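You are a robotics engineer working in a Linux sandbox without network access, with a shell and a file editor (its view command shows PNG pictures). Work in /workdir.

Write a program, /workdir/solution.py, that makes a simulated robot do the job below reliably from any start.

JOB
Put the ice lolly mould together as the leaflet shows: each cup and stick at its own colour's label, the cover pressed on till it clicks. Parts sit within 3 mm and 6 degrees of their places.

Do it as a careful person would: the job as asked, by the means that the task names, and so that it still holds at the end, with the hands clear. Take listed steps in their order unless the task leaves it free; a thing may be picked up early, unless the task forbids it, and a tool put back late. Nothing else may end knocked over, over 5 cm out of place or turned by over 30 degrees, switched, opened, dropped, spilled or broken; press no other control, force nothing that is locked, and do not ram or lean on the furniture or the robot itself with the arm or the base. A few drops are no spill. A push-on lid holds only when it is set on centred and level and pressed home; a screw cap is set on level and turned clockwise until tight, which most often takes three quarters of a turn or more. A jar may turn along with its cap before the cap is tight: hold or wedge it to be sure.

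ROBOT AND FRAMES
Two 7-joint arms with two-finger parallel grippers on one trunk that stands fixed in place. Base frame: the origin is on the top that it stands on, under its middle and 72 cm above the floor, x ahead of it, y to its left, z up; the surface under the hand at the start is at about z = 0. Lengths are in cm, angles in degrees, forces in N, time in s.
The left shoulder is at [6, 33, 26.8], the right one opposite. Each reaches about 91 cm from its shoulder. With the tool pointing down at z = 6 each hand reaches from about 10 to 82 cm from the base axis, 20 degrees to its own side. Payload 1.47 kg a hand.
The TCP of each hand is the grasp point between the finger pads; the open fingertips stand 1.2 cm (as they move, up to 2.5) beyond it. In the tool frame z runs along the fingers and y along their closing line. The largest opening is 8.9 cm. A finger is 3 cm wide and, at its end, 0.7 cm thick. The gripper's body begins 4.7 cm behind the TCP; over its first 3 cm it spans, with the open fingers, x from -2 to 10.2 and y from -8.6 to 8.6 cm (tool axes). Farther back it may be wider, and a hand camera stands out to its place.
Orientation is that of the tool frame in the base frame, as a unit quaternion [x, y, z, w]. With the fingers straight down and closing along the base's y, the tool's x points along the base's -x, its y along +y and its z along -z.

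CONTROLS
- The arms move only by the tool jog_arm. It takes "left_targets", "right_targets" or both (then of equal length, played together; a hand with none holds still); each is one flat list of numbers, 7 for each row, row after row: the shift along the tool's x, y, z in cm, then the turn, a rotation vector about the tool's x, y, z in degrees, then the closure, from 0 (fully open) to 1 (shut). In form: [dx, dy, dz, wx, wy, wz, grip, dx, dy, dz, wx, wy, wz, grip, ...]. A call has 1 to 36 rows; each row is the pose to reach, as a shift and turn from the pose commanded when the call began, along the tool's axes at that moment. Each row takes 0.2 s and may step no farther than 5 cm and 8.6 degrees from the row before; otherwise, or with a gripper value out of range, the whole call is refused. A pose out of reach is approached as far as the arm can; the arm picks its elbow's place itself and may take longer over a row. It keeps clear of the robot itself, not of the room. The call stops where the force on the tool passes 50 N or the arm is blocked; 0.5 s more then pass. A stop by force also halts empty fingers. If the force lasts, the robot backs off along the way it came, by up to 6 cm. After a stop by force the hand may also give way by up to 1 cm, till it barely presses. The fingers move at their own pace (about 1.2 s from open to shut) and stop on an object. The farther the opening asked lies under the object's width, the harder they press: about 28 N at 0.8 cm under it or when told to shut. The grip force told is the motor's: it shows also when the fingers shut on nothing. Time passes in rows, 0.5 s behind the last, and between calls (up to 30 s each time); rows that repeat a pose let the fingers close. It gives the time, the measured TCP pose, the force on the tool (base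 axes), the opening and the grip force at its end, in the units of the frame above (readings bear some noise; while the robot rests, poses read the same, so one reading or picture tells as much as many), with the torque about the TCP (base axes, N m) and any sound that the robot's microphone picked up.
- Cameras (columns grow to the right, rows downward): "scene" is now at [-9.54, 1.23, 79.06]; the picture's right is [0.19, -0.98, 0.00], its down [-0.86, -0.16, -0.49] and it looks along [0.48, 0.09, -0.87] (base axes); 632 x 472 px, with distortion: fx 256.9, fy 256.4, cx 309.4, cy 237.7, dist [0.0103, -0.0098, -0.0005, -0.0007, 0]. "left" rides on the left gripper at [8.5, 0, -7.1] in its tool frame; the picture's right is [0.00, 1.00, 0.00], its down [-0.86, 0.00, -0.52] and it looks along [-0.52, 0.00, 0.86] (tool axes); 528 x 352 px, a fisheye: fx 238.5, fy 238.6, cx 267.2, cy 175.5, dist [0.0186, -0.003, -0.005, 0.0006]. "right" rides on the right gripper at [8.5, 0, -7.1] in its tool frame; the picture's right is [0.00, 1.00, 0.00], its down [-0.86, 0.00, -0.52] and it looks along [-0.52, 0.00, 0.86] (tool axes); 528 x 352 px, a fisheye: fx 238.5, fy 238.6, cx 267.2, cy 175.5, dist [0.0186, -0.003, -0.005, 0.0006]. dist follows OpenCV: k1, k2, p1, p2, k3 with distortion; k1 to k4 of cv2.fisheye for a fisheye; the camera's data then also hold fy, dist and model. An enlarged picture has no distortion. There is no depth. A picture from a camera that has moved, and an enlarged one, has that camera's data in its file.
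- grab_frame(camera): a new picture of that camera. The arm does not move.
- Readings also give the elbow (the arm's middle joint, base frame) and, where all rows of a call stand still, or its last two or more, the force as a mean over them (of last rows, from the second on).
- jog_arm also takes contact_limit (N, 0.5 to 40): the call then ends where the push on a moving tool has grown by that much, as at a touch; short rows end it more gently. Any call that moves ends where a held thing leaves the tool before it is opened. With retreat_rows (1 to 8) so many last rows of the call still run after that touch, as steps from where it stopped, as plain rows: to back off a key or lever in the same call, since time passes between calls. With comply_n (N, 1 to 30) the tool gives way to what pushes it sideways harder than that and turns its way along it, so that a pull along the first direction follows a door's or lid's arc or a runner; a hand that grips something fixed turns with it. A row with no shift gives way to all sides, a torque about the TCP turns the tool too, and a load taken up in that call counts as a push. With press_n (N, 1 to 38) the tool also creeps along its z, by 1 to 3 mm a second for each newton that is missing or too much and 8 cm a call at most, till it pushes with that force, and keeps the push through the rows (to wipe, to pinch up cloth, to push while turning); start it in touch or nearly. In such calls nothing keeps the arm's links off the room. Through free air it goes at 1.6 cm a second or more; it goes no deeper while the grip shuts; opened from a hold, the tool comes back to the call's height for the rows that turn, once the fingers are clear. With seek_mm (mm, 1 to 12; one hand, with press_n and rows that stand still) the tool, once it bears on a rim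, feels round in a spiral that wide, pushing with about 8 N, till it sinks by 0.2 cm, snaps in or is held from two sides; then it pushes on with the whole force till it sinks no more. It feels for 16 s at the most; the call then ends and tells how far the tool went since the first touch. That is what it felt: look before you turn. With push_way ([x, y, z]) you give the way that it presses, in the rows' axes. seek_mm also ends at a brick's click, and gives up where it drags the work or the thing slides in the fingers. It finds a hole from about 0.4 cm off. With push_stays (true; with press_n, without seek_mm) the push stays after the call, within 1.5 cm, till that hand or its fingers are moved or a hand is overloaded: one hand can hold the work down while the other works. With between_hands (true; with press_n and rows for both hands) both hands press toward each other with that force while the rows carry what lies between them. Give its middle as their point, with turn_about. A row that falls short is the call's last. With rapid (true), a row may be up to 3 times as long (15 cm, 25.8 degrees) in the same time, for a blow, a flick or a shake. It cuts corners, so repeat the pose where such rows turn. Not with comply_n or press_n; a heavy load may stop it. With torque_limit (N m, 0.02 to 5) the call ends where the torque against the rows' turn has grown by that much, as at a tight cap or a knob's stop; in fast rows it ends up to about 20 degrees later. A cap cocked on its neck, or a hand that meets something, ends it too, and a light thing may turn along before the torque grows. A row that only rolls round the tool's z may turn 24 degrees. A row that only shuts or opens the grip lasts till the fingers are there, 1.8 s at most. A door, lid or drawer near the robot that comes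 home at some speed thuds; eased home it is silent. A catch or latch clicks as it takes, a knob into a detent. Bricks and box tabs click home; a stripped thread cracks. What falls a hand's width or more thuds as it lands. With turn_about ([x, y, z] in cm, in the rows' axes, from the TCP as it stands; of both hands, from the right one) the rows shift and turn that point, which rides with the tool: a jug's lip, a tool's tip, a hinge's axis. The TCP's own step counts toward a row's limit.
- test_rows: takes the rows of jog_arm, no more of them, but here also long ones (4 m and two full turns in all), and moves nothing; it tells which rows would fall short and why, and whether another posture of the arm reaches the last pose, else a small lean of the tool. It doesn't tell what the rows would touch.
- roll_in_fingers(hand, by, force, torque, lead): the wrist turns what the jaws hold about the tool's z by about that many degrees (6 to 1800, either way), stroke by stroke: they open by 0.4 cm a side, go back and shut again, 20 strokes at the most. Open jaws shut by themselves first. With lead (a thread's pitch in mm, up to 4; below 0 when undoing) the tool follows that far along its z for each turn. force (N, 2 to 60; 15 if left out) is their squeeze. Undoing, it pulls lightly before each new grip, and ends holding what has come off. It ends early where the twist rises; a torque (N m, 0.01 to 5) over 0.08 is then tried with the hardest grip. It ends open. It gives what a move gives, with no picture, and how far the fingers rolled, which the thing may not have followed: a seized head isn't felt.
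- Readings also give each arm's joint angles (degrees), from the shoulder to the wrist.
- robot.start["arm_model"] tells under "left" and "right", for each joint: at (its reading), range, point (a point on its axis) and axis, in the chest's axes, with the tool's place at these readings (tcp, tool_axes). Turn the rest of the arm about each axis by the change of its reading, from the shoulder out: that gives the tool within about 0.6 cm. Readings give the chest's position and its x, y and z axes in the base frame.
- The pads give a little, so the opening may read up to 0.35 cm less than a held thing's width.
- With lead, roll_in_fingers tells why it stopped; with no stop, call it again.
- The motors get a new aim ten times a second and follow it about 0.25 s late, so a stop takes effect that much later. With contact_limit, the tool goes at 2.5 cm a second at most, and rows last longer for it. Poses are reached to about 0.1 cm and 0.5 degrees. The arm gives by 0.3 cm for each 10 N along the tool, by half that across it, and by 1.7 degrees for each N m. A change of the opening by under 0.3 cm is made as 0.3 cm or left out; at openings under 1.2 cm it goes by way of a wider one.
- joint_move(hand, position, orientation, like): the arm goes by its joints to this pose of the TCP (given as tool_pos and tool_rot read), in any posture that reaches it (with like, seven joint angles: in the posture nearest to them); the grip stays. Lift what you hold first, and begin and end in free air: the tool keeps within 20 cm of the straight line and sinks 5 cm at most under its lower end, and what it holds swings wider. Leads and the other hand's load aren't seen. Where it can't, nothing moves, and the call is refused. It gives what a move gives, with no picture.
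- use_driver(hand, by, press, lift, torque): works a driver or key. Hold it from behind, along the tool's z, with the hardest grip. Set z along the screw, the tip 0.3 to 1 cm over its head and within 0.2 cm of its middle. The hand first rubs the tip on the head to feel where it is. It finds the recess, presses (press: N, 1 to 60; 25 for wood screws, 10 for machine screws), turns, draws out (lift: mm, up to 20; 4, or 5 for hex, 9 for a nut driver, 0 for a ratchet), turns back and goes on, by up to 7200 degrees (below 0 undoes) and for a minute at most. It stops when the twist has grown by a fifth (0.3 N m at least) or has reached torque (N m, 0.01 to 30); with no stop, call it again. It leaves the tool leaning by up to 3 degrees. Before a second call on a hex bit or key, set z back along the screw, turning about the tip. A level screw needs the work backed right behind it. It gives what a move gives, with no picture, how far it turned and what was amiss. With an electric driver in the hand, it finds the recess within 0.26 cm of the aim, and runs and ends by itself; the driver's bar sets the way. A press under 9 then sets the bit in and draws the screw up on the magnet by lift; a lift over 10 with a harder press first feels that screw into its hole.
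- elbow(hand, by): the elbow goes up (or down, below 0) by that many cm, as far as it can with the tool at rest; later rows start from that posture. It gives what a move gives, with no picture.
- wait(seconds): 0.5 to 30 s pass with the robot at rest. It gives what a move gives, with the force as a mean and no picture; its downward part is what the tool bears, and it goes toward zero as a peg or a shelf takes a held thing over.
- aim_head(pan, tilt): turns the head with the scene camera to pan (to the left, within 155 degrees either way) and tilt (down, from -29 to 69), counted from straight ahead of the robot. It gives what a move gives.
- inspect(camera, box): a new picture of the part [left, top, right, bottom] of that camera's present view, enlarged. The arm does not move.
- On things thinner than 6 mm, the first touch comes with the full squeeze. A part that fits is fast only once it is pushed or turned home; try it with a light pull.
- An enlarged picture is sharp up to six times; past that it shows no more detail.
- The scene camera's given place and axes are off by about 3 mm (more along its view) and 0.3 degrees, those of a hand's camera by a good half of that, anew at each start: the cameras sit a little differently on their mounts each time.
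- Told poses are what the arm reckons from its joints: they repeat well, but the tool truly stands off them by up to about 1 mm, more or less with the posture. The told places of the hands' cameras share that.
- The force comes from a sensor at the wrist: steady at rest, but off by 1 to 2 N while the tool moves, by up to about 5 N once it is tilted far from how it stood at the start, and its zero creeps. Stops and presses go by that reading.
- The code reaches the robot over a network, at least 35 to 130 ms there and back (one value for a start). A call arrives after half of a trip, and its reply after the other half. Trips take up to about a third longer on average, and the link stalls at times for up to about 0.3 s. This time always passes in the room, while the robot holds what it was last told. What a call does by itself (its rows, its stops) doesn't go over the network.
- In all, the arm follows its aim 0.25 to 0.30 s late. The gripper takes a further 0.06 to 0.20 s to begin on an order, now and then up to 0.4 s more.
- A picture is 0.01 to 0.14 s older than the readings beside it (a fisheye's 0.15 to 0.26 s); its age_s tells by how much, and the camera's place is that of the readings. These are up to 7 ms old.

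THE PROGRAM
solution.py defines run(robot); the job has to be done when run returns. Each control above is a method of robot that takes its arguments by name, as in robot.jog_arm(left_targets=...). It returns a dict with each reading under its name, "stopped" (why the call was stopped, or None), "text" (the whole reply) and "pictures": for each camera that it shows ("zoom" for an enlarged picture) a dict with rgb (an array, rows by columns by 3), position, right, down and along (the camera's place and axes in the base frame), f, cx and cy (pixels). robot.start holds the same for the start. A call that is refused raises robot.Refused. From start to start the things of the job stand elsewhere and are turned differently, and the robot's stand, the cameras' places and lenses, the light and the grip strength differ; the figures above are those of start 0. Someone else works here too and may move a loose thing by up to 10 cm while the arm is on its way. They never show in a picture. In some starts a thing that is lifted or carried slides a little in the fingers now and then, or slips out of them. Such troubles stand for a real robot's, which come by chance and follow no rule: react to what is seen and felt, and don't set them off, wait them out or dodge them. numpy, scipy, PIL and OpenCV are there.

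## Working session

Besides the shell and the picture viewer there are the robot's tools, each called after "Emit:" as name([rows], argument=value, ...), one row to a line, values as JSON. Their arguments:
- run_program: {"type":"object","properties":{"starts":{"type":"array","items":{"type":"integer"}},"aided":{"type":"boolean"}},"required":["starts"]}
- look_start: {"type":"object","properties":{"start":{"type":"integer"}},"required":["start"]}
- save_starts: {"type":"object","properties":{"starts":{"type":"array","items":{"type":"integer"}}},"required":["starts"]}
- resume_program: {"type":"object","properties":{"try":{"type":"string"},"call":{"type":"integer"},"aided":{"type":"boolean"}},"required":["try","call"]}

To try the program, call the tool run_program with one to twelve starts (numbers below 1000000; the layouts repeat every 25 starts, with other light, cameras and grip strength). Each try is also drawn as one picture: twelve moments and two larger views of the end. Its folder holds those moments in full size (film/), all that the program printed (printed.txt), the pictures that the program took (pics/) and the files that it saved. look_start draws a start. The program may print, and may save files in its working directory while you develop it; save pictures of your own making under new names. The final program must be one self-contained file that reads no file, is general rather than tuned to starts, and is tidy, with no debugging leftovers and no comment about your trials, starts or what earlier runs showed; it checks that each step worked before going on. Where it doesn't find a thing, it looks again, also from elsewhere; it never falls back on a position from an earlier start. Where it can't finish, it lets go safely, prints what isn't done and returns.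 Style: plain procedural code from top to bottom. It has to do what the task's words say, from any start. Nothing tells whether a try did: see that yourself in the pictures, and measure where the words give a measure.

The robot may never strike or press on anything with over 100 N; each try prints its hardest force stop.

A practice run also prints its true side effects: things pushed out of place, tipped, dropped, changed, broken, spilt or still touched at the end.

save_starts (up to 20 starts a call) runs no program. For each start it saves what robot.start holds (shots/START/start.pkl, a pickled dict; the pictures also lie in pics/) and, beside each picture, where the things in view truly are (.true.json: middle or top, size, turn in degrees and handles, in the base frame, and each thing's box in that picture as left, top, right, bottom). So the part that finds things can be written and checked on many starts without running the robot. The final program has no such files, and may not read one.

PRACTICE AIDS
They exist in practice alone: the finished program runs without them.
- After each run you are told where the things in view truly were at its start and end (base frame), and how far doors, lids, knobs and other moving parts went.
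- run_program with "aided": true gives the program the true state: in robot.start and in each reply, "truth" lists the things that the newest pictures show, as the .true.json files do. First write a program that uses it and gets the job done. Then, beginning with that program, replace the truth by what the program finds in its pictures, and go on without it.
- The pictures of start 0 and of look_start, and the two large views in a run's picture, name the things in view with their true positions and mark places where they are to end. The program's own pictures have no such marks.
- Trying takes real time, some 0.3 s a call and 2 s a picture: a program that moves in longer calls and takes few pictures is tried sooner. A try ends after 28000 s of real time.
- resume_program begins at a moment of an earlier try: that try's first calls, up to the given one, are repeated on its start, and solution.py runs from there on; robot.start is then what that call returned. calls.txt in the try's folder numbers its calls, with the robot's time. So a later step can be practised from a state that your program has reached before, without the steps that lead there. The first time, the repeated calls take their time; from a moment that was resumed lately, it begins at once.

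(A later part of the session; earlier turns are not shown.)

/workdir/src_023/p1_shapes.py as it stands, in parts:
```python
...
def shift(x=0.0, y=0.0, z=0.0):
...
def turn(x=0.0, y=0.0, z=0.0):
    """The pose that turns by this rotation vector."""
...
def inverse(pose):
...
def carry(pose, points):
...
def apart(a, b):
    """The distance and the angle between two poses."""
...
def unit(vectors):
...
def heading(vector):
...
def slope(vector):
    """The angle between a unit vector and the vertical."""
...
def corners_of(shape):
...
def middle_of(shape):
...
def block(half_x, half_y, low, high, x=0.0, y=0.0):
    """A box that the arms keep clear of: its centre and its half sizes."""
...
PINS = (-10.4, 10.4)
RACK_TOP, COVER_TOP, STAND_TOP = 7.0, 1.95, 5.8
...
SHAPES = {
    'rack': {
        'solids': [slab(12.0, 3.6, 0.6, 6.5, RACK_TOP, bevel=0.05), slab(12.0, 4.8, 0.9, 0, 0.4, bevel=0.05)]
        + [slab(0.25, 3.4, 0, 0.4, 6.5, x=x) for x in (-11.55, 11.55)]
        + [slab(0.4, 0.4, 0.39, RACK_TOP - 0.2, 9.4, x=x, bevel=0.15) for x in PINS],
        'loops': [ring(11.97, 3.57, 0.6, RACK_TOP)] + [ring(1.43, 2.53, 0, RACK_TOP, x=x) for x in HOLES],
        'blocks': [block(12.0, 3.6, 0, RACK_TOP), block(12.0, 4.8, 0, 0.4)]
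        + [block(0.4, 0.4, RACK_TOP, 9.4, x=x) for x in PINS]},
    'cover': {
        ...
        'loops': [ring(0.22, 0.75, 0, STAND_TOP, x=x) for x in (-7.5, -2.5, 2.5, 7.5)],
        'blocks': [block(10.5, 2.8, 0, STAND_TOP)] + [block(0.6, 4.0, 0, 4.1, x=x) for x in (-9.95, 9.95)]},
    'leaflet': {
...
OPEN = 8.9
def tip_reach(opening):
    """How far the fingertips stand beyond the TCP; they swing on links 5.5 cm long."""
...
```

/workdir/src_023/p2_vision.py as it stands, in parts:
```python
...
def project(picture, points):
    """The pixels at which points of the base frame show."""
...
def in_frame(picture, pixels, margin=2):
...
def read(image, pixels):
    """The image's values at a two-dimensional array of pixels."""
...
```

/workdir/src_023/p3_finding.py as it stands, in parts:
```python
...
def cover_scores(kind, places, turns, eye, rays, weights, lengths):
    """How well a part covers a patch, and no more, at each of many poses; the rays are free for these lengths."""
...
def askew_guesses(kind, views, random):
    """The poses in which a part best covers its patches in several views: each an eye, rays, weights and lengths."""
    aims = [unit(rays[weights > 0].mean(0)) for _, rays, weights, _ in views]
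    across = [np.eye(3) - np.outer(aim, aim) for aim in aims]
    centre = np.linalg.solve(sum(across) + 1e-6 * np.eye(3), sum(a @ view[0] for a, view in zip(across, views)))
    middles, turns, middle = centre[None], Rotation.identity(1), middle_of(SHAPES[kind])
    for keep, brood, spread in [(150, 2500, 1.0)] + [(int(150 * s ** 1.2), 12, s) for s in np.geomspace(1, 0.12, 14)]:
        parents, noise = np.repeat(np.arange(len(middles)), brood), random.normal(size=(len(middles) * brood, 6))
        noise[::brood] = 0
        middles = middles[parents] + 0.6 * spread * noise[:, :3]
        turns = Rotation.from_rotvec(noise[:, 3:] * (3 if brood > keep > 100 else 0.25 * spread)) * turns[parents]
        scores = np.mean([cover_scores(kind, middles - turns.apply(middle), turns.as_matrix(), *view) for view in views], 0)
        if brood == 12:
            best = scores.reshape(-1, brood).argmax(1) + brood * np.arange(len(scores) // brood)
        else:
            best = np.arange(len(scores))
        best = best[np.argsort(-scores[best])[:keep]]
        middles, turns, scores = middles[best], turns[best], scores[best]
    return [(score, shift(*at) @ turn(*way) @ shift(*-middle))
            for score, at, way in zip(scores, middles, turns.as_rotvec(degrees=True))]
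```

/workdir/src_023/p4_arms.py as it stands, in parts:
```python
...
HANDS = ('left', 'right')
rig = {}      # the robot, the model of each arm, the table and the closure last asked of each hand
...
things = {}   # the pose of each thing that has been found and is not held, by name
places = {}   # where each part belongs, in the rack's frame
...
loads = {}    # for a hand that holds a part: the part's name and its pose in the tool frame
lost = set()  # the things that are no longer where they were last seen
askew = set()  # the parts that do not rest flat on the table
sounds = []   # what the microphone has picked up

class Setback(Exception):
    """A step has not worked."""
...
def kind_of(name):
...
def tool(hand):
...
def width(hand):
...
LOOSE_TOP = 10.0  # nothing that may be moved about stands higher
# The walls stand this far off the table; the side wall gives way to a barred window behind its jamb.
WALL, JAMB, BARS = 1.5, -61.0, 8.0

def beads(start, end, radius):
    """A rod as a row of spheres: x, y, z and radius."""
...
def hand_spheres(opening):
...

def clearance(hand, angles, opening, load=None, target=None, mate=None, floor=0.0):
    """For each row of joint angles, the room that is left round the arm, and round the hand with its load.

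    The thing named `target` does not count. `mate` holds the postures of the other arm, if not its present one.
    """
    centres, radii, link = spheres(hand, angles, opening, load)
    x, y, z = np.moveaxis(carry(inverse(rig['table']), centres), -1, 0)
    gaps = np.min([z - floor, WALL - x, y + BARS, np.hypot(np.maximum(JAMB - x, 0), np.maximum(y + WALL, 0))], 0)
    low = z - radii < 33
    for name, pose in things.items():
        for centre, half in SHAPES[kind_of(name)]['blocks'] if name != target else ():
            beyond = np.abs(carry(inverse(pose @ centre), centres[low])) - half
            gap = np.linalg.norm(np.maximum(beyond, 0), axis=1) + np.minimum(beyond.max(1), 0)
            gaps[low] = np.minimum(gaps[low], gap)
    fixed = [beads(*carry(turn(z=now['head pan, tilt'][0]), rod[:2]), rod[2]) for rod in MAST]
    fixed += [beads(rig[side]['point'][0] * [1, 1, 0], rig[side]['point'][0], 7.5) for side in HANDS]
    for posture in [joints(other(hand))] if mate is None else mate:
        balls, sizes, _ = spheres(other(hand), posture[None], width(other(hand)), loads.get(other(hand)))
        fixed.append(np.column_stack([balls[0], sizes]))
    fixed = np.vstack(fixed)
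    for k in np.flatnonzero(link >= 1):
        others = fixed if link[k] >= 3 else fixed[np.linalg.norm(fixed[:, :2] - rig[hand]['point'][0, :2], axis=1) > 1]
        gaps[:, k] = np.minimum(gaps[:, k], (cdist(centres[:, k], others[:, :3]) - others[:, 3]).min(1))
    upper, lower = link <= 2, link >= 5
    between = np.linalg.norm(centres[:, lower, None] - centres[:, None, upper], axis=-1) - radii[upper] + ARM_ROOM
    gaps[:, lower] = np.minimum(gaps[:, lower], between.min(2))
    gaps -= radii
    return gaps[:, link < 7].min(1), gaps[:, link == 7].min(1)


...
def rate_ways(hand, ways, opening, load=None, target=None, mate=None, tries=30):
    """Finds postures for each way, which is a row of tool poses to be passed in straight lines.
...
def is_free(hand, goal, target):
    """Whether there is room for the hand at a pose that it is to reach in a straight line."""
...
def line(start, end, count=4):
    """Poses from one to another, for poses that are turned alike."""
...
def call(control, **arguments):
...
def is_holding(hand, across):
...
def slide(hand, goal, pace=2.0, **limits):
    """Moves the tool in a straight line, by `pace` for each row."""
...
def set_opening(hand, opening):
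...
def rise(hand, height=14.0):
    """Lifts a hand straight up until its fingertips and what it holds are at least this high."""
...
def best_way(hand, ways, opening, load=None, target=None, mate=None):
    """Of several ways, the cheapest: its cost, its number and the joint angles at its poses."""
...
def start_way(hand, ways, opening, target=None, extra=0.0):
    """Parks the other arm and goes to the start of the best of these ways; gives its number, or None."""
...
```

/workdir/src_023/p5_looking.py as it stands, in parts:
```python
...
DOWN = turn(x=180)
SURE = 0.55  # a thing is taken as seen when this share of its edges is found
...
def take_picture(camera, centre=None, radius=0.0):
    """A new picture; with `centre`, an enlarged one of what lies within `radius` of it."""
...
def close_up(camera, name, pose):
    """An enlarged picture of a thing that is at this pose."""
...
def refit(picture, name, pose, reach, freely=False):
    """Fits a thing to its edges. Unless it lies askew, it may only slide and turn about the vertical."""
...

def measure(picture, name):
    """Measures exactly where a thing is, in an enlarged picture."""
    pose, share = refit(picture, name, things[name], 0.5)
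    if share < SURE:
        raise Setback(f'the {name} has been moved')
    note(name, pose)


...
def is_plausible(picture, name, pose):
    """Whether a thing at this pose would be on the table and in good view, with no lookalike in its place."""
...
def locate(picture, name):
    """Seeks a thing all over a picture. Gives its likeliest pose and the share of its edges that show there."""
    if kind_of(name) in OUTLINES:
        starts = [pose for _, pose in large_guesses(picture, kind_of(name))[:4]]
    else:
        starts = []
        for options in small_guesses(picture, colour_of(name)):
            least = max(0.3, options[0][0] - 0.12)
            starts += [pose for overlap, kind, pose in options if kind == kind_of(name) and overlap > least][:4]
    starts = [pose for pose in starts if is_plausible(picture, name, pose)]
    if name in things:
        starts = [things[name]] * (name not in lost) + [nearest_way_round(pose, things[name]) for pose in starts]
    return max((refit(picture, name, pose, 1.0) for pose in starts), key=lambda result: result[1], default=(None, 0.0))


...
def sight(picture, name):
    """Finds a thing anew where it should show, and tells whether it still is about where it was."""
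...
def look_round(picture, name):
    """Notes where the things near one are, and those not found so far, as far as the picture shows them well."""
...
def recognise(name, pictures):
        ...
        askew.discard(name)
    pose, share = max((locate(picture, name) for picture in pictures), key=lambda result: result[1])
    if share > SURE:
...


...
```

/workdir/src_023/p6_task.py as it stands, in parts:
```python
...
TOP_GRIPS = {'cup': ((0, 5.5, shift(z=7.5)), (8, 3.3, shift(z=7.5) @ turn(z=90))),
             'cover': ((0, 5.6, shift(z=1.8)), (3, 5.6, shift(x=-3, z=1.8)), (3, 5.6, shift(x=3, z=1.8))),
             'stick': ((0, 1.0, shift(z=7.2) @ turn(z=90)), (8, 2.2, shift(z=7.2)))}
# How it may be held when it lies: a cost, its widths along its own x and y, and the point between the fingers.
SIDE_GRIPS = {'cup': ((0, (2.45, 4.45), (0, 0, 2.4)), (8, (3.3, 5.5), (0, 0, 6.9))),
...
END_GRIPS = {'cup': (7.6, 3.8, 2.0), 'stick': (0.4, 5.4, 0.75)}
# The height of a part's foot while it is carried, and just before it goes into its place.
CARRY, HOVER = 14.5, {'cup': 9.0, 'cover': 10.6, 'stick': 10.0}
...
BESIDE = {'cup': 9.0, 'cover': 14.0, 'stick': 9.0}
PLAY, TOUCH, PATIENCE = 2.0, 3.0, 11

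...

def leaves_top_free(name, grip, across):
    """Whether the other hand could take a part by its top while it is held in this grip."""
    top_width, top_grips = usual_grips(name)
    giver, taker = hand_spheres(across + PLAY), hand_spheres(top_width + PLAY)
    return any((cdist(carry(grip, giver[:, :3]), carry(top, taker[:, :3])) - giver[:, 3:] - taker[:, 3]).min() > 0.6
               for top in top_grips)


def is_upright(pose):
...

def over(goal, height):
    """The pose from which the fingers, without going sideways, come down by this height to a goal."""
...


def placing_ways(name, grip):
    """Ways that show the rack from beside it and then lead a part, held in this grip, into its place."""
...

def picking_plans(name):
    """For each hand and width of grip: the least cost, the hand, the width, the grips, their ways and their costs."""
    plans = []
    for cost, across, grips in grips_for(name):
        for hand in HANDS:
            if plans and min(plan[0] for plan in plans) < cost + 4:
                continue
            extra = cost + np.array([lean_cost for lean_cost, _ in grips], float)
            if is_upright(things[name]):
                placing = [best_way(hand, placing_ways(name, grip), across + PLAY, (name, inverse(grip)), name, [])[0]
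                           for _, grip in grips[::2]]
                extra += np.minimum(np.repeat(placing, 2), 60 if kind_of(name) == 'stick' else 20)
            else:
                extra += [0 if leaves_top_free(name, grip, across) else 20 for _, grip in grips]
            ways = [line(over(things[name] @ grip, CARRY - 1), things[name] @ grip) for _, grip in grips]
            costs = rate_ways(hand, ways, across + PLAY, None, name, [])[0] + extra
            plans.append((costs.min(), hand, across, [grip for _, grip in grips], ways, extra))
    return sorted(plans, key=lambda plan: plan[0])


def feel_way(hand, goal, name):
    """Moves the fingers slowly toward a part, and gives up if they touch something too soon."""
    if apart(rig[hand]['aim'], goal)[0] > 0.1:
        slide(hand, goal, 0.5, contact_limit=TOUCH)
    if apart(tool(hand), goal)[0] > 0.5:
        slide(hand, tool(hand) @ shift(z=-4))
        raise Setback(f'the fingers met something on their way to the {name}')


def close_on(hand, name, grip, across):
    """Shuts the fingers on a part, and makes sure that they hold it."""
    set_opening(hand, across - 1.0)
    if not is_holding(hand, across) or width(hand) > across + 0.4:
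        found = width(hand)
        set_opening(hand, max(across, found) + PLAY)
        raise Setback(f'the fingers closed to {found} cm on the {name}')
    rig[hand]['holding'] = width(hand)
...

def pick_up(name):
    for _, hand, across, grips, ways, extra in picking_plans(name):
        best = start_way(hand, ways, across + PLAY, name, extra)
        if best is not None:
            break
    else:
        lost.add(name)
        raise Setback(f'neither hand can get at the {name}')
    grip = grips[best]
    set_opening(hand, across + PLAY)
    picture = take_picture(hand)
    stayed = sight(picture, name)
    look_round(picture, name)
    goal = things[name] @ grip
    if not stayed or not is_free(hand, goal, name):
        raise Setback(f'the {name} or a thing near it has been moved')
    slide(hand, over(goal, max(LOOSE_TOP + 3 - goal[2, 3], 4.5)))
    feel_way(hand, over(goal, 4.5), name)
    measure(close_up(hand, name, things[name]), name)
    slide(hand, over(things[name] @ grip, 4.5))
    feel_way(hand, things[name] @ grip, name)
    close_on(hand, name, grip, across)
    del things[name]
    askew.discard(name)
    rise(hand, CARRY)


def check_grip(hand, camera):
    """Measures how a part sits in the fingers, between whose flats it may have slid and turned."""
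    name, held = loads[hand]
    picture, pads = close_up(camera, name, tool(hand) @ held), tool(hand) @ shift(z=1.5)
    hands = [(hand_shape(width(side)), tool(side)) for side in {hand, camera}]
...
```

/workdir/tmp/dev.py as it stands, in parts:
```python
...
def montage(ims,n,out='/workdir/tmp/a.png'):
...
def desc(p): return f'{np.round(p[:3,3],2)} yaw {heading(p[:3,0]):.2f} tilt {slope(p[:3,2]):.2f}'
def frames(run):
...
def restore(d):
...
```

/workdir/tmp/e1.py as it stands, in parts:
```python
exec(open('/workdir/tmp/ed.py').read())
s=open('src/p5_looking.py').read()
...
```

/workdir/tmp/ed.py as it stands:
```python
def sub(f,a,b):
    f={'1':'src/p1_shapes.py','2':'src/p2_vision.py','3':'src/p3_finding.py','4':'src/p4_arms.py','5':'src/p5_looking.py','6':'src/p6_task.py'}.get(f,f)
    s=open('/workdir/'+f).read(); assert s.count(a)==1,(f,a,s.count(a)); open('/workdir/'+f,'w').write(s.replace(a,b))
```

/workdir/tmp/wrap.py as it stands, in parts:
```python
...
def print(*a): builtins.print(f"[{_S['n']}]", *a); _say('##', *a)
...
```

View /workdir/tmp/a.png

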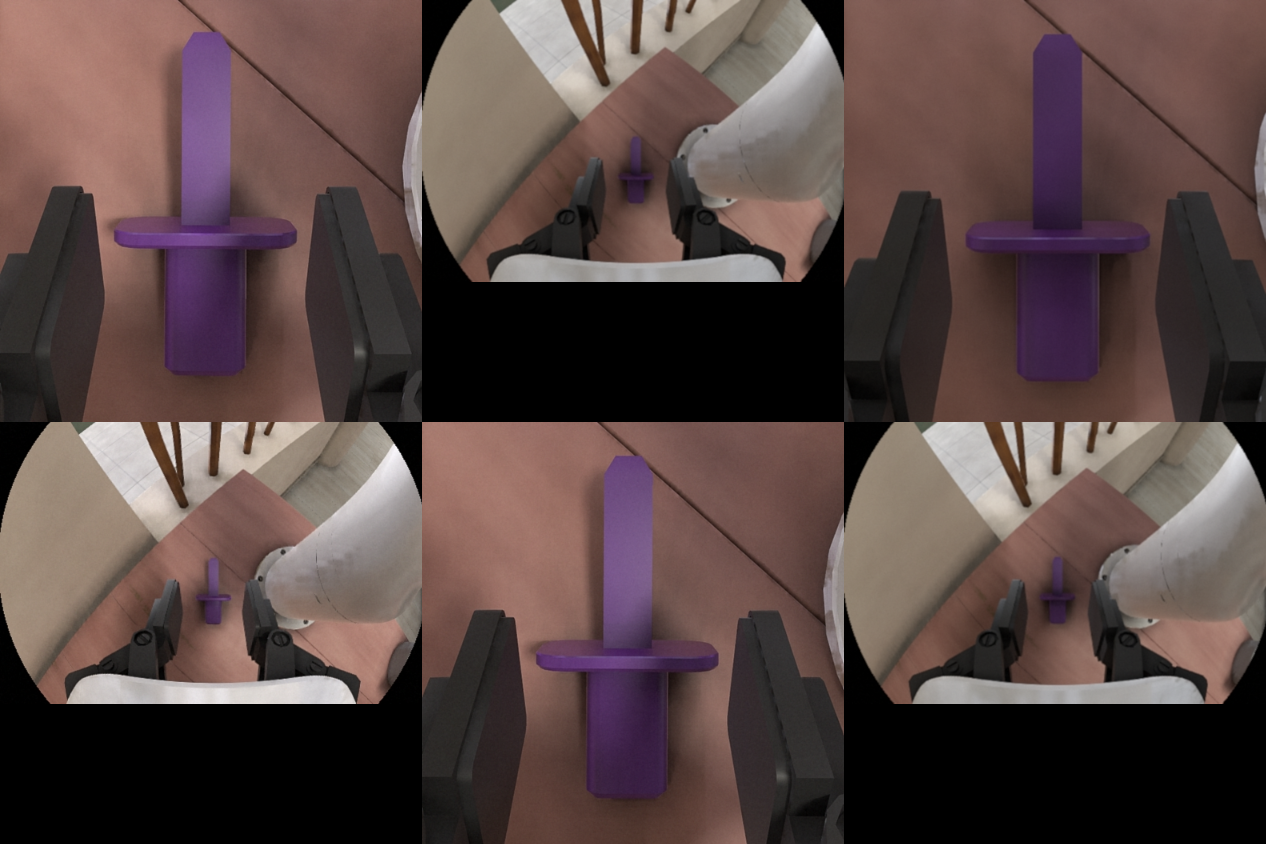

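```bash
cd /workdir && export OMP_NUM_THREADS=1 && cat > tmp/e.py <<'EOF'
exec(open('/workdir/tmp/ed.py').read())
sub('1','''        'blocks': [block(12.0, 3.6, 0, RACK_TOP), block(12.0, 4.8, 0, 0.4)]
        + [block(0.4, 0.4, RACK_TOP, 9.4, x=x) for x in PINS]},''','''        'blocks': [block(12.0, 3.7, 5.4, RACK_TOP), block(12.0, 4.8, 0, 0.4)]
        + [block(0.4, 3.5, 0, RACK_TOP, x=x) for x in (-11.55, 11.55)]
        + [block(0.4, 0.4, RACK_TOP, 9.4, x=x) for x in PINS]},''')
sub('1','''[block(10.5, 2.8, 0, STAND_TOP)]''','''[block(10.5, 2.8, 4.0, STAND_TOP)]''')
sub('4','''WALL, JAMB, BARS = 1.5, -61.0, 8.0''','''WALL, JAMB, BARS = 0.0, -61.0, 7.0''')
sub('4','''def clearance(hand,''','''def gaps_to(points, names):
    """How far points are from the nearest of these things."""
    gaps = np.full(points.shape[:-1], np.inf)
    for name in names:
        for centre, half in SHAPES[kind_of(name)]['blocks']:
            beyond = np.abs(carry(inverse(things[name] @ centre), points)) - half
            gaps = np.minimum(gaps, np.linalg.norm(np.maximum(beyond, 0), axis=-1) + np.minimum(beyond.max(-1), 0))
    return gaps


def clearance(hand,''')
sub('4','''    for name, pose in things.items():
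        for centre, half in SHAPES[kind_of(name)]['blocks'] if name != target else ():
            beyond = np.abs(carry(inverse(pose @ centre), centres[low])) - half
            gap = np.linalg.norm(np.maximum(beyond, 0), axis=1) + np.minimum(beyond.max(1), 0)
            gaps[low] = np.minimum(gaps[low], gap)
''','''    gaps[low] = np.minimum(gaps[low], gaps_to(centres[low], things.keys() - {target}))
''')
sub('4','''sounds = []   # what''','''misses = []   # the poses of the tool at which a grip has failed
sounds = []   # what''')
sub('5','''    pose, share = refit(picture, name, things[name], 0.5)
    if share < SURE:
        raise Setback(f'the {name} has been moved')''','''    pose, share = likeliest(refit(picture, name, things[name], reach) for reach in (0.5, 1.0))
    if share < SURE:
        raise Setback(f'the {name} has been moved')''')
sub('5','''def measure(picture, name):''','''def likeliest(fits):
    return max(fits, key=lambda result: result[1], default=(None, 0.0))


def measure(picture, name):''')
sub('5','''    return max((refit(picture, name, pose, 1.0) for pose in starts), key=lambda result: result[1], default=(None, 0.0))''','''    return likeliest(refit(picture, name, pose, 1.0) for pose in starts)''')
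sub('5','''max((locate(picture, name) for picture in pictures), key=lambda result: result[1])''','''likeliest(locate(picture, name) for picture in pictures)''')
s=open('/workdir/src/p6_task.py').read()
a=s.index('# How it may be held when it lies'); b=s.index("# The height of a part's foot")
s=s[:a]+'''# How it may be held when it lies: a cost, its axis and its width between the fingers, the best point to hold,
# and how far from that point it may be held as well.
SIDE_GRIPS = {'cup': ((0, 0, 2.45, (0, 0, 2.4), (0, 1.5, 1.9)), (0, 1, 4.45, (0, 0, 2.4), (0.6, 0, 1.9)),
                      (8, 0, 3.3, (0, 0, 6.9), (0, 2.2, 0.3)), (8, 1, 5.5, (0, 0, 6.9), (1.1, 0, 0.3)),
                      (20, 2, 7.6, (0, 0, 3.8), (0.6, 1.5, 0))),
              'cover': ((0, 1, 5.6, (6, 0, 1.7), (4, 0, 0)), (0, 1, 5.6, (-6, 0, 1.7), (4, 0, 0)),
                        (20, 2, 0.5, (0, 0, 1.7), (7, 2, 0))),
              'stick': ((0, 0, 0.3, (0, 0, 2.5), (0, 0.2, 1.8)), (0, 1, 1.3, (0, 0, 2.5), (0, 0, 1.8)),
                        (8, 0, 1.0, (0, 0, 7.6), (0, 0.6, 1.2)), (8, 1, 2.2, (0, 0, 7.6), (0, 0, 1.2)),
                        (20, 1, 4.8, (0, 0, 5.4), (0.3, 0, 0)), (20, 2, 0.4, (0, 0, 5.4), (1.0, 2.0, 0)))}
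'''+s[b:]
a=s.index('PLAY, TOUCH, PATIENCE'); b=s.index('def leaves_top_free')
s=s[:a]+'''# How much wider than a part the fingers open: as a rule, and where room is short.
PLAY, TIGHT_PLAY = 2.0, 1.2
NEAR = 4.5   # from this far before its grip a hand takes a last look at a part
TOUCH = 3.0  # the force, in N, that counts as a touch
PATIENCE = 15


def top_grips(across, point):
    """Grips from above round a point, upright or leaning and either way round; with their costs."""
    grips = []
    for cost, lean, aside in ((0, 0, 0), (4, -20, 0), (7, 15, 0), (12, 45, 1)):
        depth = (1 - (1.3 - aside) * abs(np.sin(np.radians(lean)))) / np.cos(np.radians(lean))
        grips += [(cost, point @ turn(z=flip) @ DOWN @ turn(y=lean) @ shift(aside, 0, depth - tip_reach(across)))
                  for flip in (0, 180)]
    return grips


def usual_grips(name):
    _, across, point = TOP_GRIPS[kind_of(name)][0]
    return across, [grip for _, grip in top_grips(across, point)[:2]]


def side_grips(name, opening, axis, across, point, extent):
    """At each lean, the best grip on a lying part for which the fingers have room; with their costs."""
    pose, grips, count = things[name], [], 60
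    level = turn(z=heading(pose[:3, axis]) + 90) @ turn(x=slope(pose[:3, axis]) - 90) @ DOWN
    balls = [hand_spheres(opening) - [0, 0, back, 0] for back in (0, 0.6, 1.5, 3.0)] + [hand_spheres(across + 0.5)]
    balls = np.vstack(balls)
    for lean, flip in itertools.product((0, -20, 15, -35, 30, -50, 45, 60), (0, 180)):
        strays = np.linspace(0, 1, count)[:, None] * rig['random'].uniform(-1, 1, (count, 5))
        goals = np.array([shift(*carry(pose, point + extent * stray[:3])) @ level @ turn(z=flip) @ turn(y=lean)
                          @ shift(1.2 * stray[3], 0, 1.3 - 0.9 * abs(stray[4]) - tip_reach(across)) for stray in strays])
        centres = np.einsum('nij,sj->nsi', goals[:, :3, :3], balls[:, :3]) + goals[:, None, :3, 3]
        room = np.minimum(centres[..., 2] - 0.2, gaps_to(centres, things)) - balls[:, 3]
        free = np.flatnonzero(room.min(1) > 0.08)
        if len(free):
            grips.append((abs(lean) / 4 + 6 * free[0] / count, inverse(pose) @ goals[free[0]]))
    return grips


def grips_for(name):
    """The ways to pick a part up as it now rests, as (cost, width, opening, grips with their own costs)."""
    pose, options = things[name], []
    for surcharge, play in ((0, PLAY), (12, TIGHT_PLAY)):
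        if is_upright(pose):
            options += [(cost + surcharge, across, across + play, top_grips(across, point))
                        for cost, across, point in TOP_GRIPS[kind_of(name)]]
            continue
        for cost, axis, across, *area in SIDE_GRIPS[kind_of(name)]:
            opening = min(across + play, OPEN)
            grips = side_grips(name, opening, axis, across, *area) if abs(pose[2, axis]) < 0.8 else []
            options += [(cost + surcharge + 10 * abs(pose[2, axis]), across, opening, grips)] if grips else []
    return sorted(options, key=lambda option: option[0])


'''+s[b:]
s=s.replace('''    top_width, top_grips = usual_grips(name)''','''    top_width, tops = usual_grips(name)''').replace('for top in top_grips)','for top in tops)')
a=s.index('def over(goal'); b=s.index('def placing_ways')
s=s[:a]+'''def picking_way(name, grip):
    """The tool's poses on its way to a grip: down from above, and for a lying part along the fingers at the end."""
    goal = things[name] @ grip
    near = shift(z=NEAR) @ goal if is_upright(things[name]) else goal @ shift(z=-NEAR)
    return line(shift(z=CARRY - 1 - NEAR) @ near, near, 3) + [goal]


'''+s[b:]
a=s.index('def picking_plans'); b=s.index('def feel_way')
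s=s[:a]+'''def picking_plans(name):
    """For each hand and kind of grip: the least cost, the hand, the width, the opening, the grips and their costs."""
    plans = []
    for (cost, across, opening, options), hand in itertools.product(grips_for(name), HANDS):
        if plans and min(plan[0] for plan in plans) < cost + 4:
            break
        grips = [grip for _, grip in options]
        failures = [sum(distance < 1.5 and angle < 12 for distance, angle in
                        (apart(miss, things[name] @ grip) for miss in misses)) for grip in grips]
        extra = cost + np.array([lean_cost for lean_cost, _ in options]) + 25.0 * np.array(failures)
        if is_upright(things[name]):
            placing = [best_way(hand, placing_ways(name, grip), across + PLAY, (name, inverse(grip)), name, [])[0]
                       for grip in grips[::2]]
            extra += np.minimum(np.repeat(placing, 2), 60 if kind_of(name) == 'stick' else 20)
        else:
            extra += [0 if leaves_top_free(name, grip, across) else 20 for grip in grips]
        costs = rate_ways(hand, [picking_way(name, grip) for grip in grips], opening, None, name, [])[0] + extra
        plans.append((costs.min(), hand, across, opening, grips, extra))
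    return sorted(plans, key=lambda plan: plan[0])


'''+s[b:]
s=s.replace('''    if apart(tool(hand), goal)[0] > 0.5:
        slide(hand, tool(hand) @ shift(z=-4))
        raise Setback(f'the fingers met something on their way to the {name}')
''','''    if apart(tool(hand), goal)[0] > 0.5:
        slide(hand, tool(hand) @ shift(z=-4))
        raise Setback(f'the fingers met something on their way to the {name}')
''')
s=s.replace('''    set_opening(hand, across - 1.0)
    if not is_holding(hand, across) or width(hand) > across + 0.4:
        found = width(hand)
        set_opening(hand, max(across, found) + PLAY)
''','''    opening = width(hand)
    set_opening(hand, across - 1.0)
    if not is_holding(hand, across) or width(hand) > across + 0.4:
        found = width(hand)
        set_opening(hand, opening)
        slide(hand, tool(hand) @ shift(z=-3))
''')
a=s.index('def pick_up'); b=s.index('def check_grip')
s=s[:a]+'''def pick_up(name):
    for _, hand, across, opening, grips, extra in picking_plans(name):
        best = start_way(hand, [picking_way(name, grip) for grip in grips], opening, name, extra)
        if best is not None:
            break
    else:
        lost.add(name)
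        raise Setback(f'neither hand can get at the {name}')
    set_opening(hand, opening)
    picture = take_picture(hand)
    stayed = sight(picture, name)
    look_round(picture, name)
    *_, near, goal = picking_way(name, grips[best])
    if not stayed or not is_free(hand, goal, name):
        raise Setback(f'the {name} or a thing near it has been moved')
    misses.append(goal)
    slide(hand, shift(z=max(LOOSE_TOP + 3 - near[2, 3], 0)) @ near)
    feel_way(hand, near, name)
    measure(close_up(hand, name, things[name]), name)
    *_, near, goal = picking_way(name, grips[best])
    slide(hand, near)
    feel_way(hand, goal, name)
    close_on(hand, name, grips[best], across)
    misses.clear()
    askew.discard(name)
    if not is_upright(things.pop(name)):
        slide(hand, near, 0.5, contact_limit=2 * TOUCH)
    rise(hand, CARRY)


'''+s[b:]
open('/workdir/src/p6_task.py','w').write(s)
EOF
python tmp/e.py; cat > tmp/t.py <<'EOF'
exec(open('/workdir/tmp/dev.py').read())
for run,name,true in (('017_start28','yellow cup',0),('017_start29','green cup',0),('017_start35','orange cup',0),('017_start37','purple stick',0),('017_start39','orange stick',0),('017_start39','orange stick',1),('017_start43','green stick',0)):
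    F=frames(run); restore(F[-1]); rig['setbacks']=0
    if true: things[name]=F[-1]['truth'][name]
    t0=time.time(); opts=grips_for(name); t1=time.time(); P=picking_plans(name)
    print(run,name,[(round(c),a,round(o,1),len(g)) for c,a,o,g in opts],'%.1f %.1f'%(t1-t0,time.time()-t1)); print('   ',[(round(float(p[0]),1),p[1],p[2],round(p[3],1)) for p in P if np.isfinite(p[0])])
EOF
python tmp/t.py
```

```text
017_start28 yellow cup [(21, 7.6, 8.9, 1)] 3.1 3.2
    [(32.1, 'right', 7.6, 8.9), (35.0, 'left', 7.6, 8.9)]
017_start29 green cup [(8, 5.5, 7.5, 6), (20, 5.5, 6.7, 2)] 3.1 3.3
    [(44.7, 'right', 5.5, 7.5), (48.5, 'left', 5.5, 7.5), (57.9, 'right', 5.5, 6.7), (61.7, 'left', 5.5, 6.7)]
017_start35 orange cup [(0, 2.45, 4.5, 1), (8, 3.3, 5.3, 2), (20, 3.3, 4.5, 3)] 3.0 3.3
    [(34.5, 'left', 3.3, 5.3), (37.3, 'right', 3.3, 5.3), (46.8, 'left', 3.3, 4.5), (49.5, 'right', 3.3, 4.5)]
017_start37 purple stick [(0, 1.3, 3.3, 14), (12, 1.3, 2.5, 14), (20, 4.8, 6.8, 13), (20, 2.2, 3.4, 2), (22, 0.4, 2.4, 1), (32, 4.8, 6.0, 14)] 4.1 5.0
    []
017_start39 orange stick [] 4.0 4.1
    []
017_start39 orange stick [] 3.9 3.9
    []
017_start43 green stick [(9, 2.2, 4.2, 1), (21, 4.8, 6.8, 4), (21, 2.2, 3.4, 1), (33, 4.8, 6.0, 4)] 5.9 6.4
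    [(41.9, 'left', 2.2, 4.2), (44.7, 'right', 2.2, 4.2), (45.2, 'left', 4.8, 6.8), (47.5, 'right', 4.8, 6.8), (54.9, 'left', 2.2, 3.4), (57.0, 'left', 4.8, 6.0), (57.3, 'right', 2.2, 3.4), (59.5, 'right', 4.8, 6.0)]
```

```bash
cd /workdir && export OMP_NUM_THREADS=1 && cat > tmp/e.py <<'EOF'
exec(open('/workdir/tmp/ed.py').read())
sub('4','''    fixed += [beads(rig[side]['point'][0] * [1, 1, 0], rig[side]['point'][0], 7.5) for side in HANDS]
''','''    for shoulder in (rig[side]['point'][0] for side in HANDS):
        fixed += [beads(shoulder * [1, 1, 0], shoulder, 6.2), [[*shoulder[:2], 0, 7.5], [*shoulder, 7.5]]]
''')
EOF
python tmp/e.py; cat > tmp/t.py <<'EOF'
exec(open('/workdir/tmp/dev.py').read())
F=frames('017_start37'); restore(F[-1]); rig['setbacks']=0; P=picking_plans('purple stick'); print([(round(float(p[0]),1),p[1],p[2],round(p[3],1)) for p in P if np.isfinite(p[0])])
F=frames('017_start39'); ims=[]; name='orange stick'
restore(F[-1]); T=F[-1]['truth'][name]; mid=carry(T,[0,0,4.6]); R=inverse(things['rack'])
print('stick ends in rack',carry(R,carry(T,[[0,0,0],[0,0,9.2]])).round(1),'leaflet foot',carry(R,carry(things['leaflet'],[[-21,-9.5,0],[21,-9.5,0]])).round(1))
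for d in F[-30:]:
    p=d['picture']; px=project(p,mid); dist=np.linalg.norm(mid-p['position']); restore(d)
    if in_frame(p,px,30) and (mid-p['position'])@p['along']>0 and d['camera']!='scene':
        z=300/(p['f']/dist*36); ims.append(cv2.getRectSubPix(cv2.resize(p['rgb'],None,fx=z,fy=z,interpolation=cv2.INTER_CUBIC),(300,300),tuple(px*z)))
montage(ims[-8:],4)
EOF
python tmp/t.py
```

```text
[(27.6, 'left', 1.3, 2.5), (31.4, 'right', 1.3, 2.5)]
stick ends in rack [[ 5.7  8.5  2.5]
 [14.1  4.9  1.1]] leaflet foot [[-13.9   8.8   0. ]
 [ 28.1  10.1   0. ]]
```

View /workdir/tmp/a.png

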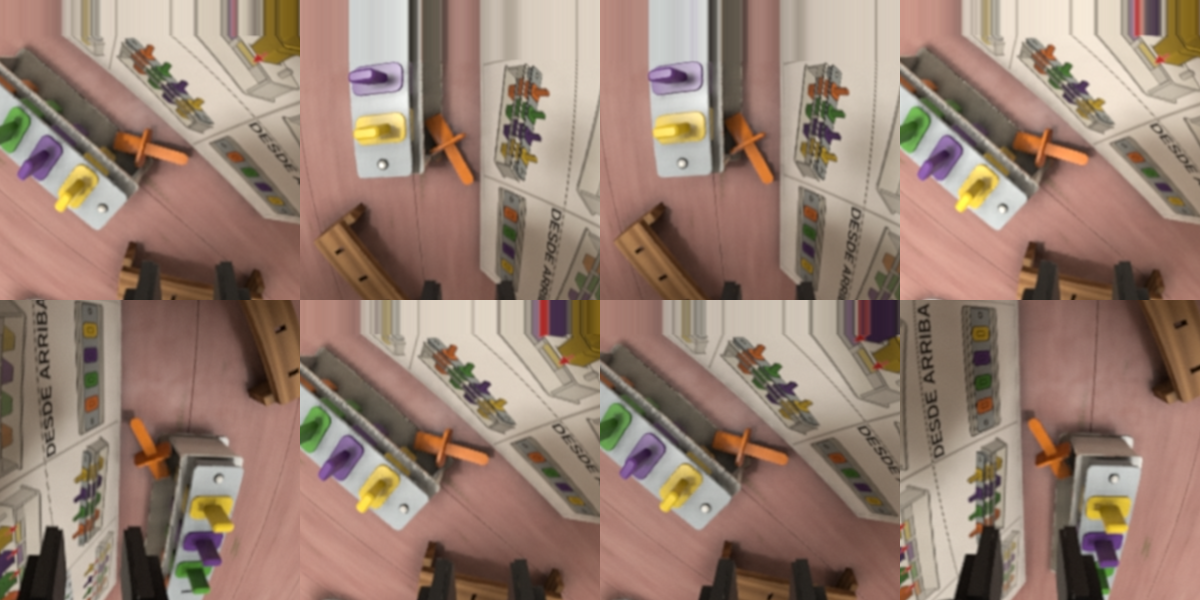

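```bash
cd /workdir && export OMP_NUM_THREADS=1 && cat > tmp/e.py <<'EOF'
exec(open('/workdir/tmp/ed.py').read())
s=open('/workdir/src/p3_finding.py').read()
a=s.index('    middles, turns, middle = centre[None]')
s=s[:a]+'''    middle, brood = middle_of(SHAPES[kind]), 12

    def rate(middles, turns):
        lowest = middles[:, 2] + (turns.as_matrix()[:, 2] @ (corners_of(SHAPES[kind]) - middle).T).min(1)
        covered = [cover_scores(kind, middles - turns.apply(middle), turns.as_matrix(), *view) for view in views]
        return np.mean(covered, 0) - 0.2 * np.maximum(-0.3 - lowest, 0)

    middles, turns = centre + 0.6 * random.normal(size=(2500, 3)), Rotation.from_quat(random.normal(size=(2500, 4)))
    scores = rate(middles, turns)
    for spread in np.geomspace(1, 0.12, 14):
        parents = np.repeat(np.argsort(-scores)[:int(150 * spread ** 1.2)], brood)
        noise = spread * random.normal(size=(len(parents), 6))
        noise[::brood] = 0
        middles = middles[parents] + 0.6 * noise[:, :3]
        turns = Rotation.from_rotvec(0.25 * noise[:, 3:]) * turns[parents]
        scores = rate(middles, turns)
        best = scores.reshape(-1, brood).argmax(1) + np.arange(0, len(scores), brood)
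        middles, turns, scores = middles[best], turns[best], scores[best]
    return [(scores[k], shift(*middles[k]) @ turn(*turns[k].as_rotvec(degrees=True)) @ shift(*-middle))
            for k in np.argsort(-scores)]
'''
open('/workdir/src/p3_finding.py','w').write(s)
sub('5','''    starts = [pose for pose in starts if is_plausible(picture, name, pose)]
''','''    starts = [pose for pose in starts if is_plausible(picture, name, pose)]
    if name in lost:
        starts += [things['rack'] @ place for part, place in places.items()
                   if kind_of(part) == kind_of(name) and part not in mounted]
''')
EOF
python tmp/e.py; cat > tmp/drop2.py <<'EOF'

# ================= drop test: like the real slips, during the lift or the first stretch of travel =================
_dropped = set(); _put_in = put_in
DROP = {'cup': 1.0, 'cover': 1.0, 'stick': 1.0}
def put_in(hand):
    name, held = loads[hand]
    rnd = _S.setdefault('rnd', np.random.default_rng(int(abs(things['rack'][0, 3]) * 1e4)))
    if name not in _dropped and rnd.uniform() < DROP[kind_of(name)]:
        _dropped.add(name)
        u = 0 if rnd.uniform() < 0.35 else rnd.uniform(0.1, 0.9)
        here = tool(hand) @ held; step = (things['rack'] @ places[name] - here)[:3, 3] * [1, 1, 0]
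        ok = u == 0 or start_way(hand, [[shift(*step * u) @ shift(*here[:3, 3]) @ turn(z=yaw) @ shift(*-here[:3, 3]) @ tool(hand)] for yaw in rnd.uniform(-50, 50, 4)], width(hand) + PLAY) is not None
        if ok:
            del loads[hand]; things[name] = shift(*(tool(hand) @ held)[:2, 3]); lost.add(name)
            v = tool(hand)[:3, :3].T @ (unit(step) * 1.5 if u else np.array([0, 0, 0.8]))
            c = rig[hand]['closure'] = float(np.clip(1 - (width(hand) + 1.5) / OPEN, 0, 1))
            call('jog_arm', **{hand + '_targets': np.ravel([[*v * k, 0, 0, 0, c] for k in (1, 2, 3)]).tolist()}); rig[hand]['aim'] = tool(hand)
            raise Setback(f'TEST DROP of the {name} at u={u:.1f}')
    _dropped.add(name)
    return _put_in(hand)
EOF
(timeout 560 python tmp/fake.py 0 1 2 3 4 5 6 7 8 9 10 11 12 > tmp/f0.txt 2>&1 & timeout 560 python tmp/fake.py 13 14 15 16 17 18 19 20 21 22 23 24 > tmp/f1.txt 2>&1; wait); cat tmp/f0.txt tmp/f1.txt | sed 's/\[\[[^]]*\]\]/*/g' | cut -c1-170
```

```text
0 yC:l0 pC:l0 gC:l0 oC:l0 cover:l0 yS:l0 pS:l20 gS:l0/1.3 gS:r7* oS:l0 129 25
1 yC:l0 pC:l0 gC:l0 oC:l0 cover:l0 yS:l0 pS:r0/1.3 pS:l3* gS:l0 oS:l0 130 22
2 yC:l0 pC:r0 gC:l0 oC:l20 cover:l0 yS:l0 pS:r0 gS:r0/1.3 gS:l33* oS:l0 137 23
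3 yC:l0 pC:l0 gC:l0 oC:l0 cover:l0 yS:l0 pS:l0 gS:l0 oS:l0 113 16
4 yC:l0 pC:l0 gC:l0 oC:l20 cover:l0 yS:l0 pS:l0 gS:l0 oS:l0 113 16
   long route right 5
5 yC:l0 pC:l0 gC:l0 oC:l20 cover:r0 yS:l0 pS:l0/1.3 pS:r10* gS:r0 oS:l0 147 26
6 yC:l0 pC:l0 gC:l0 oC:l0 cover:r0 yS:l0 pS:l0 gS:l0 oS:l0 128 18
7 yC:l0 pC:l0 gC:l0 oC:l0 cover:l20 yS:l0 pS:l0/1.3 pS:r12* gS:r0 oS:r0 125 23
Trying again: neither hand can get at the green stick.
Trying again: neither hand can get at the green stick.
Trying again: neither hand can get at the green stick.
Trying again: neither hand can get at the green stick.
Trying again: neither hand can get at the green stick.
Trying again: neither hand can get at the green stick.
Trying again: neither hand can get at the green stick.
Trying again: the green stick has to be gripped anew to pass it on.
8 yC:l0 pC:l0 gC:l0 oC:l0 cover:r0 yS:l0 pS:l0 gS:r33/0.4 gS:l0/1.3 gS:r16* oS:l0 167 57
9 yC:l0 pC:l0 gC:l0 oC:l20 cover:l0 yS:r0 pS:l15/1.3 pS:r9* gS:r0 oS:r0 129 21
10 yC:l0 pC:l0 gC:l0 oC:l0 cover:l0 yS:l0 pS:l0 gS:l0 oS:l0 114 17
   long route right 5
11 yC:l0 pC:l0 gC:l0 oC:l20 cover:l0 yS:l0 pS:r0/1.3 pS:l6* gS:l0 oS:l0 133 28
12 yC:l0 pC:l0 gC:l0 oC:l20 cover:l0 yS:l0 pS:r0 gS:r0 oS:r0 114 17
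Trying again: the yellow cup has to be gripped anew to reach its place.
   slide not ok left * [ 35.4 -28.8  23.2]
13 yC:l20/3.3 yC:l0 pC:r0 gC:r0 oC:l0 cover:l0 yS:l0 pS:r0/1.3 pS:l9* gS:l0 oS:r0 149 29
14 yC:l0 pC:l0 gC:l0 oC:l0 cover:l0 yS:r0 pS:r0 gS:r0 oS:r0 115 16
   long route right 5
   long route right 5
15 yC:l0 pC:l0 gC:l0 oC:l0 cover:r0 yS:r0 pS:l0 gS:l0 oS:l0 131 22
   slide not ok left * [ 31.  -32.5  17.8]
16 yC:l0 pC:l0 gC:l0 oC:l0 cover:l0 yS:l0 pS:l0/1.3 pS:r43* gS:r0 oS:r0 125 22
17 yC:l0 pC:l0 gC:l0 oC:l0 cover:l0 yS:l0 pS:r0/1.3 pS:l8* gS:l0 oS:l0 128 21
18 yC:l0 pC:l20 gC:l0 oC:l0 cover:l0 yS:l0 pS:l0 gS:l0 oS:l0 111 17
19 yC:l0 pC:l0 gC:l0 oC:l0 cover:l0 yS:r0 pS:r0/1.3 pS:l1* gS:l0 oS:l0/1.3 oS:r4* 141 25
20 yC:l0 pC:l0 gC:l0 oC:r0 cover:r0 yS:r0 pS:r0/1.3 pS:l44* gS:l0 oS:r0 129 22
21 yC:l0 pC:l0 gC:l0 oC:l0 cover:l0 yS:l0 pS:r15/1.3 pS:l3* gS:l0 oS:l0 130 26
22 yC:l0 pC:l0 gC:l0 oC:l0 cover:l0 yS:r0 pS:r0 gS:r0 oS:l0/1.3 oS:r4* 130 21
23 yC:l0 pC:r0 gC:l0 oC:l0 cover:l0 yS:l0 pS:l0/1.3 pS:r23* gS:r0 oS:l0 140 24
24 yC:l0 pC:l0 gC:l0 oC:l0 cover:l0 yS:l0 pS:r0/1.3 pS:l45* gS:l0 oS:l0 127 22
```

```bash
cd /workdir && export OMP_NUM_THREADS=1 && cat runs/015_start13/printed.txt runs/015_start8/printed.txt; cat > tmp/t.py <<'EOF'
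exec(open('/workdir/tmp/dev.py').read())
F=frames('023_start158'); name='green stick'
for d in F:
    if 'purple stick' in d['mounted']: break
restore(d); rig['setbacks']=0; print(desc(things[name]))
for n in ('rack','wood stand'): print(n,carry(inverse(things[n]),carry(things[name],[[0,0,0],[0,0,5.4],[0,0,9.2]])).round(1).tolist())
for k in range(3):
    opts=grips_for(name); print([(round(c),a,round(o,1),[(round(x),round(slope(-(things[name]@g)[:3,2]))) for x,g in g]) for c,a,o,g in opts])
    P=picking_plans(name); print('   ',[(round(float(p[0]),1),p[1],p[2],round(p[3],1)) for p in P])
ims=[]
for d in F:
    if 'purple stick' in d['mounted'] and len(ims)<3: ims.append(d['picture']['rgb'])
montage(ims,3)
EOF
python tmp/t.py
```

```text
[27] Trying again: the yellow cup has to be gripped anew to reach its place.
[260] mounted 9 pictures 64 real 542 sim 457.2
[186] Trying again: the green stick has slipped out of the fingers.
[256] mounted 9 pictures 64 real 536 sim 425.0
[42.95  1.8   2.72] yaw -179.93 tilt 104.30
rack [[15.4, 3.5, 2.7], [15.4, -1.7, 1.4], [15.5, -5.4, 0.4]]
wood stand [[-15.9, 1.1, 2.7], [-16.4, -4.1, 1.4], [-16.8, -7.8, 0.4]]
[]
    []
[]
    []
[]
    []
```

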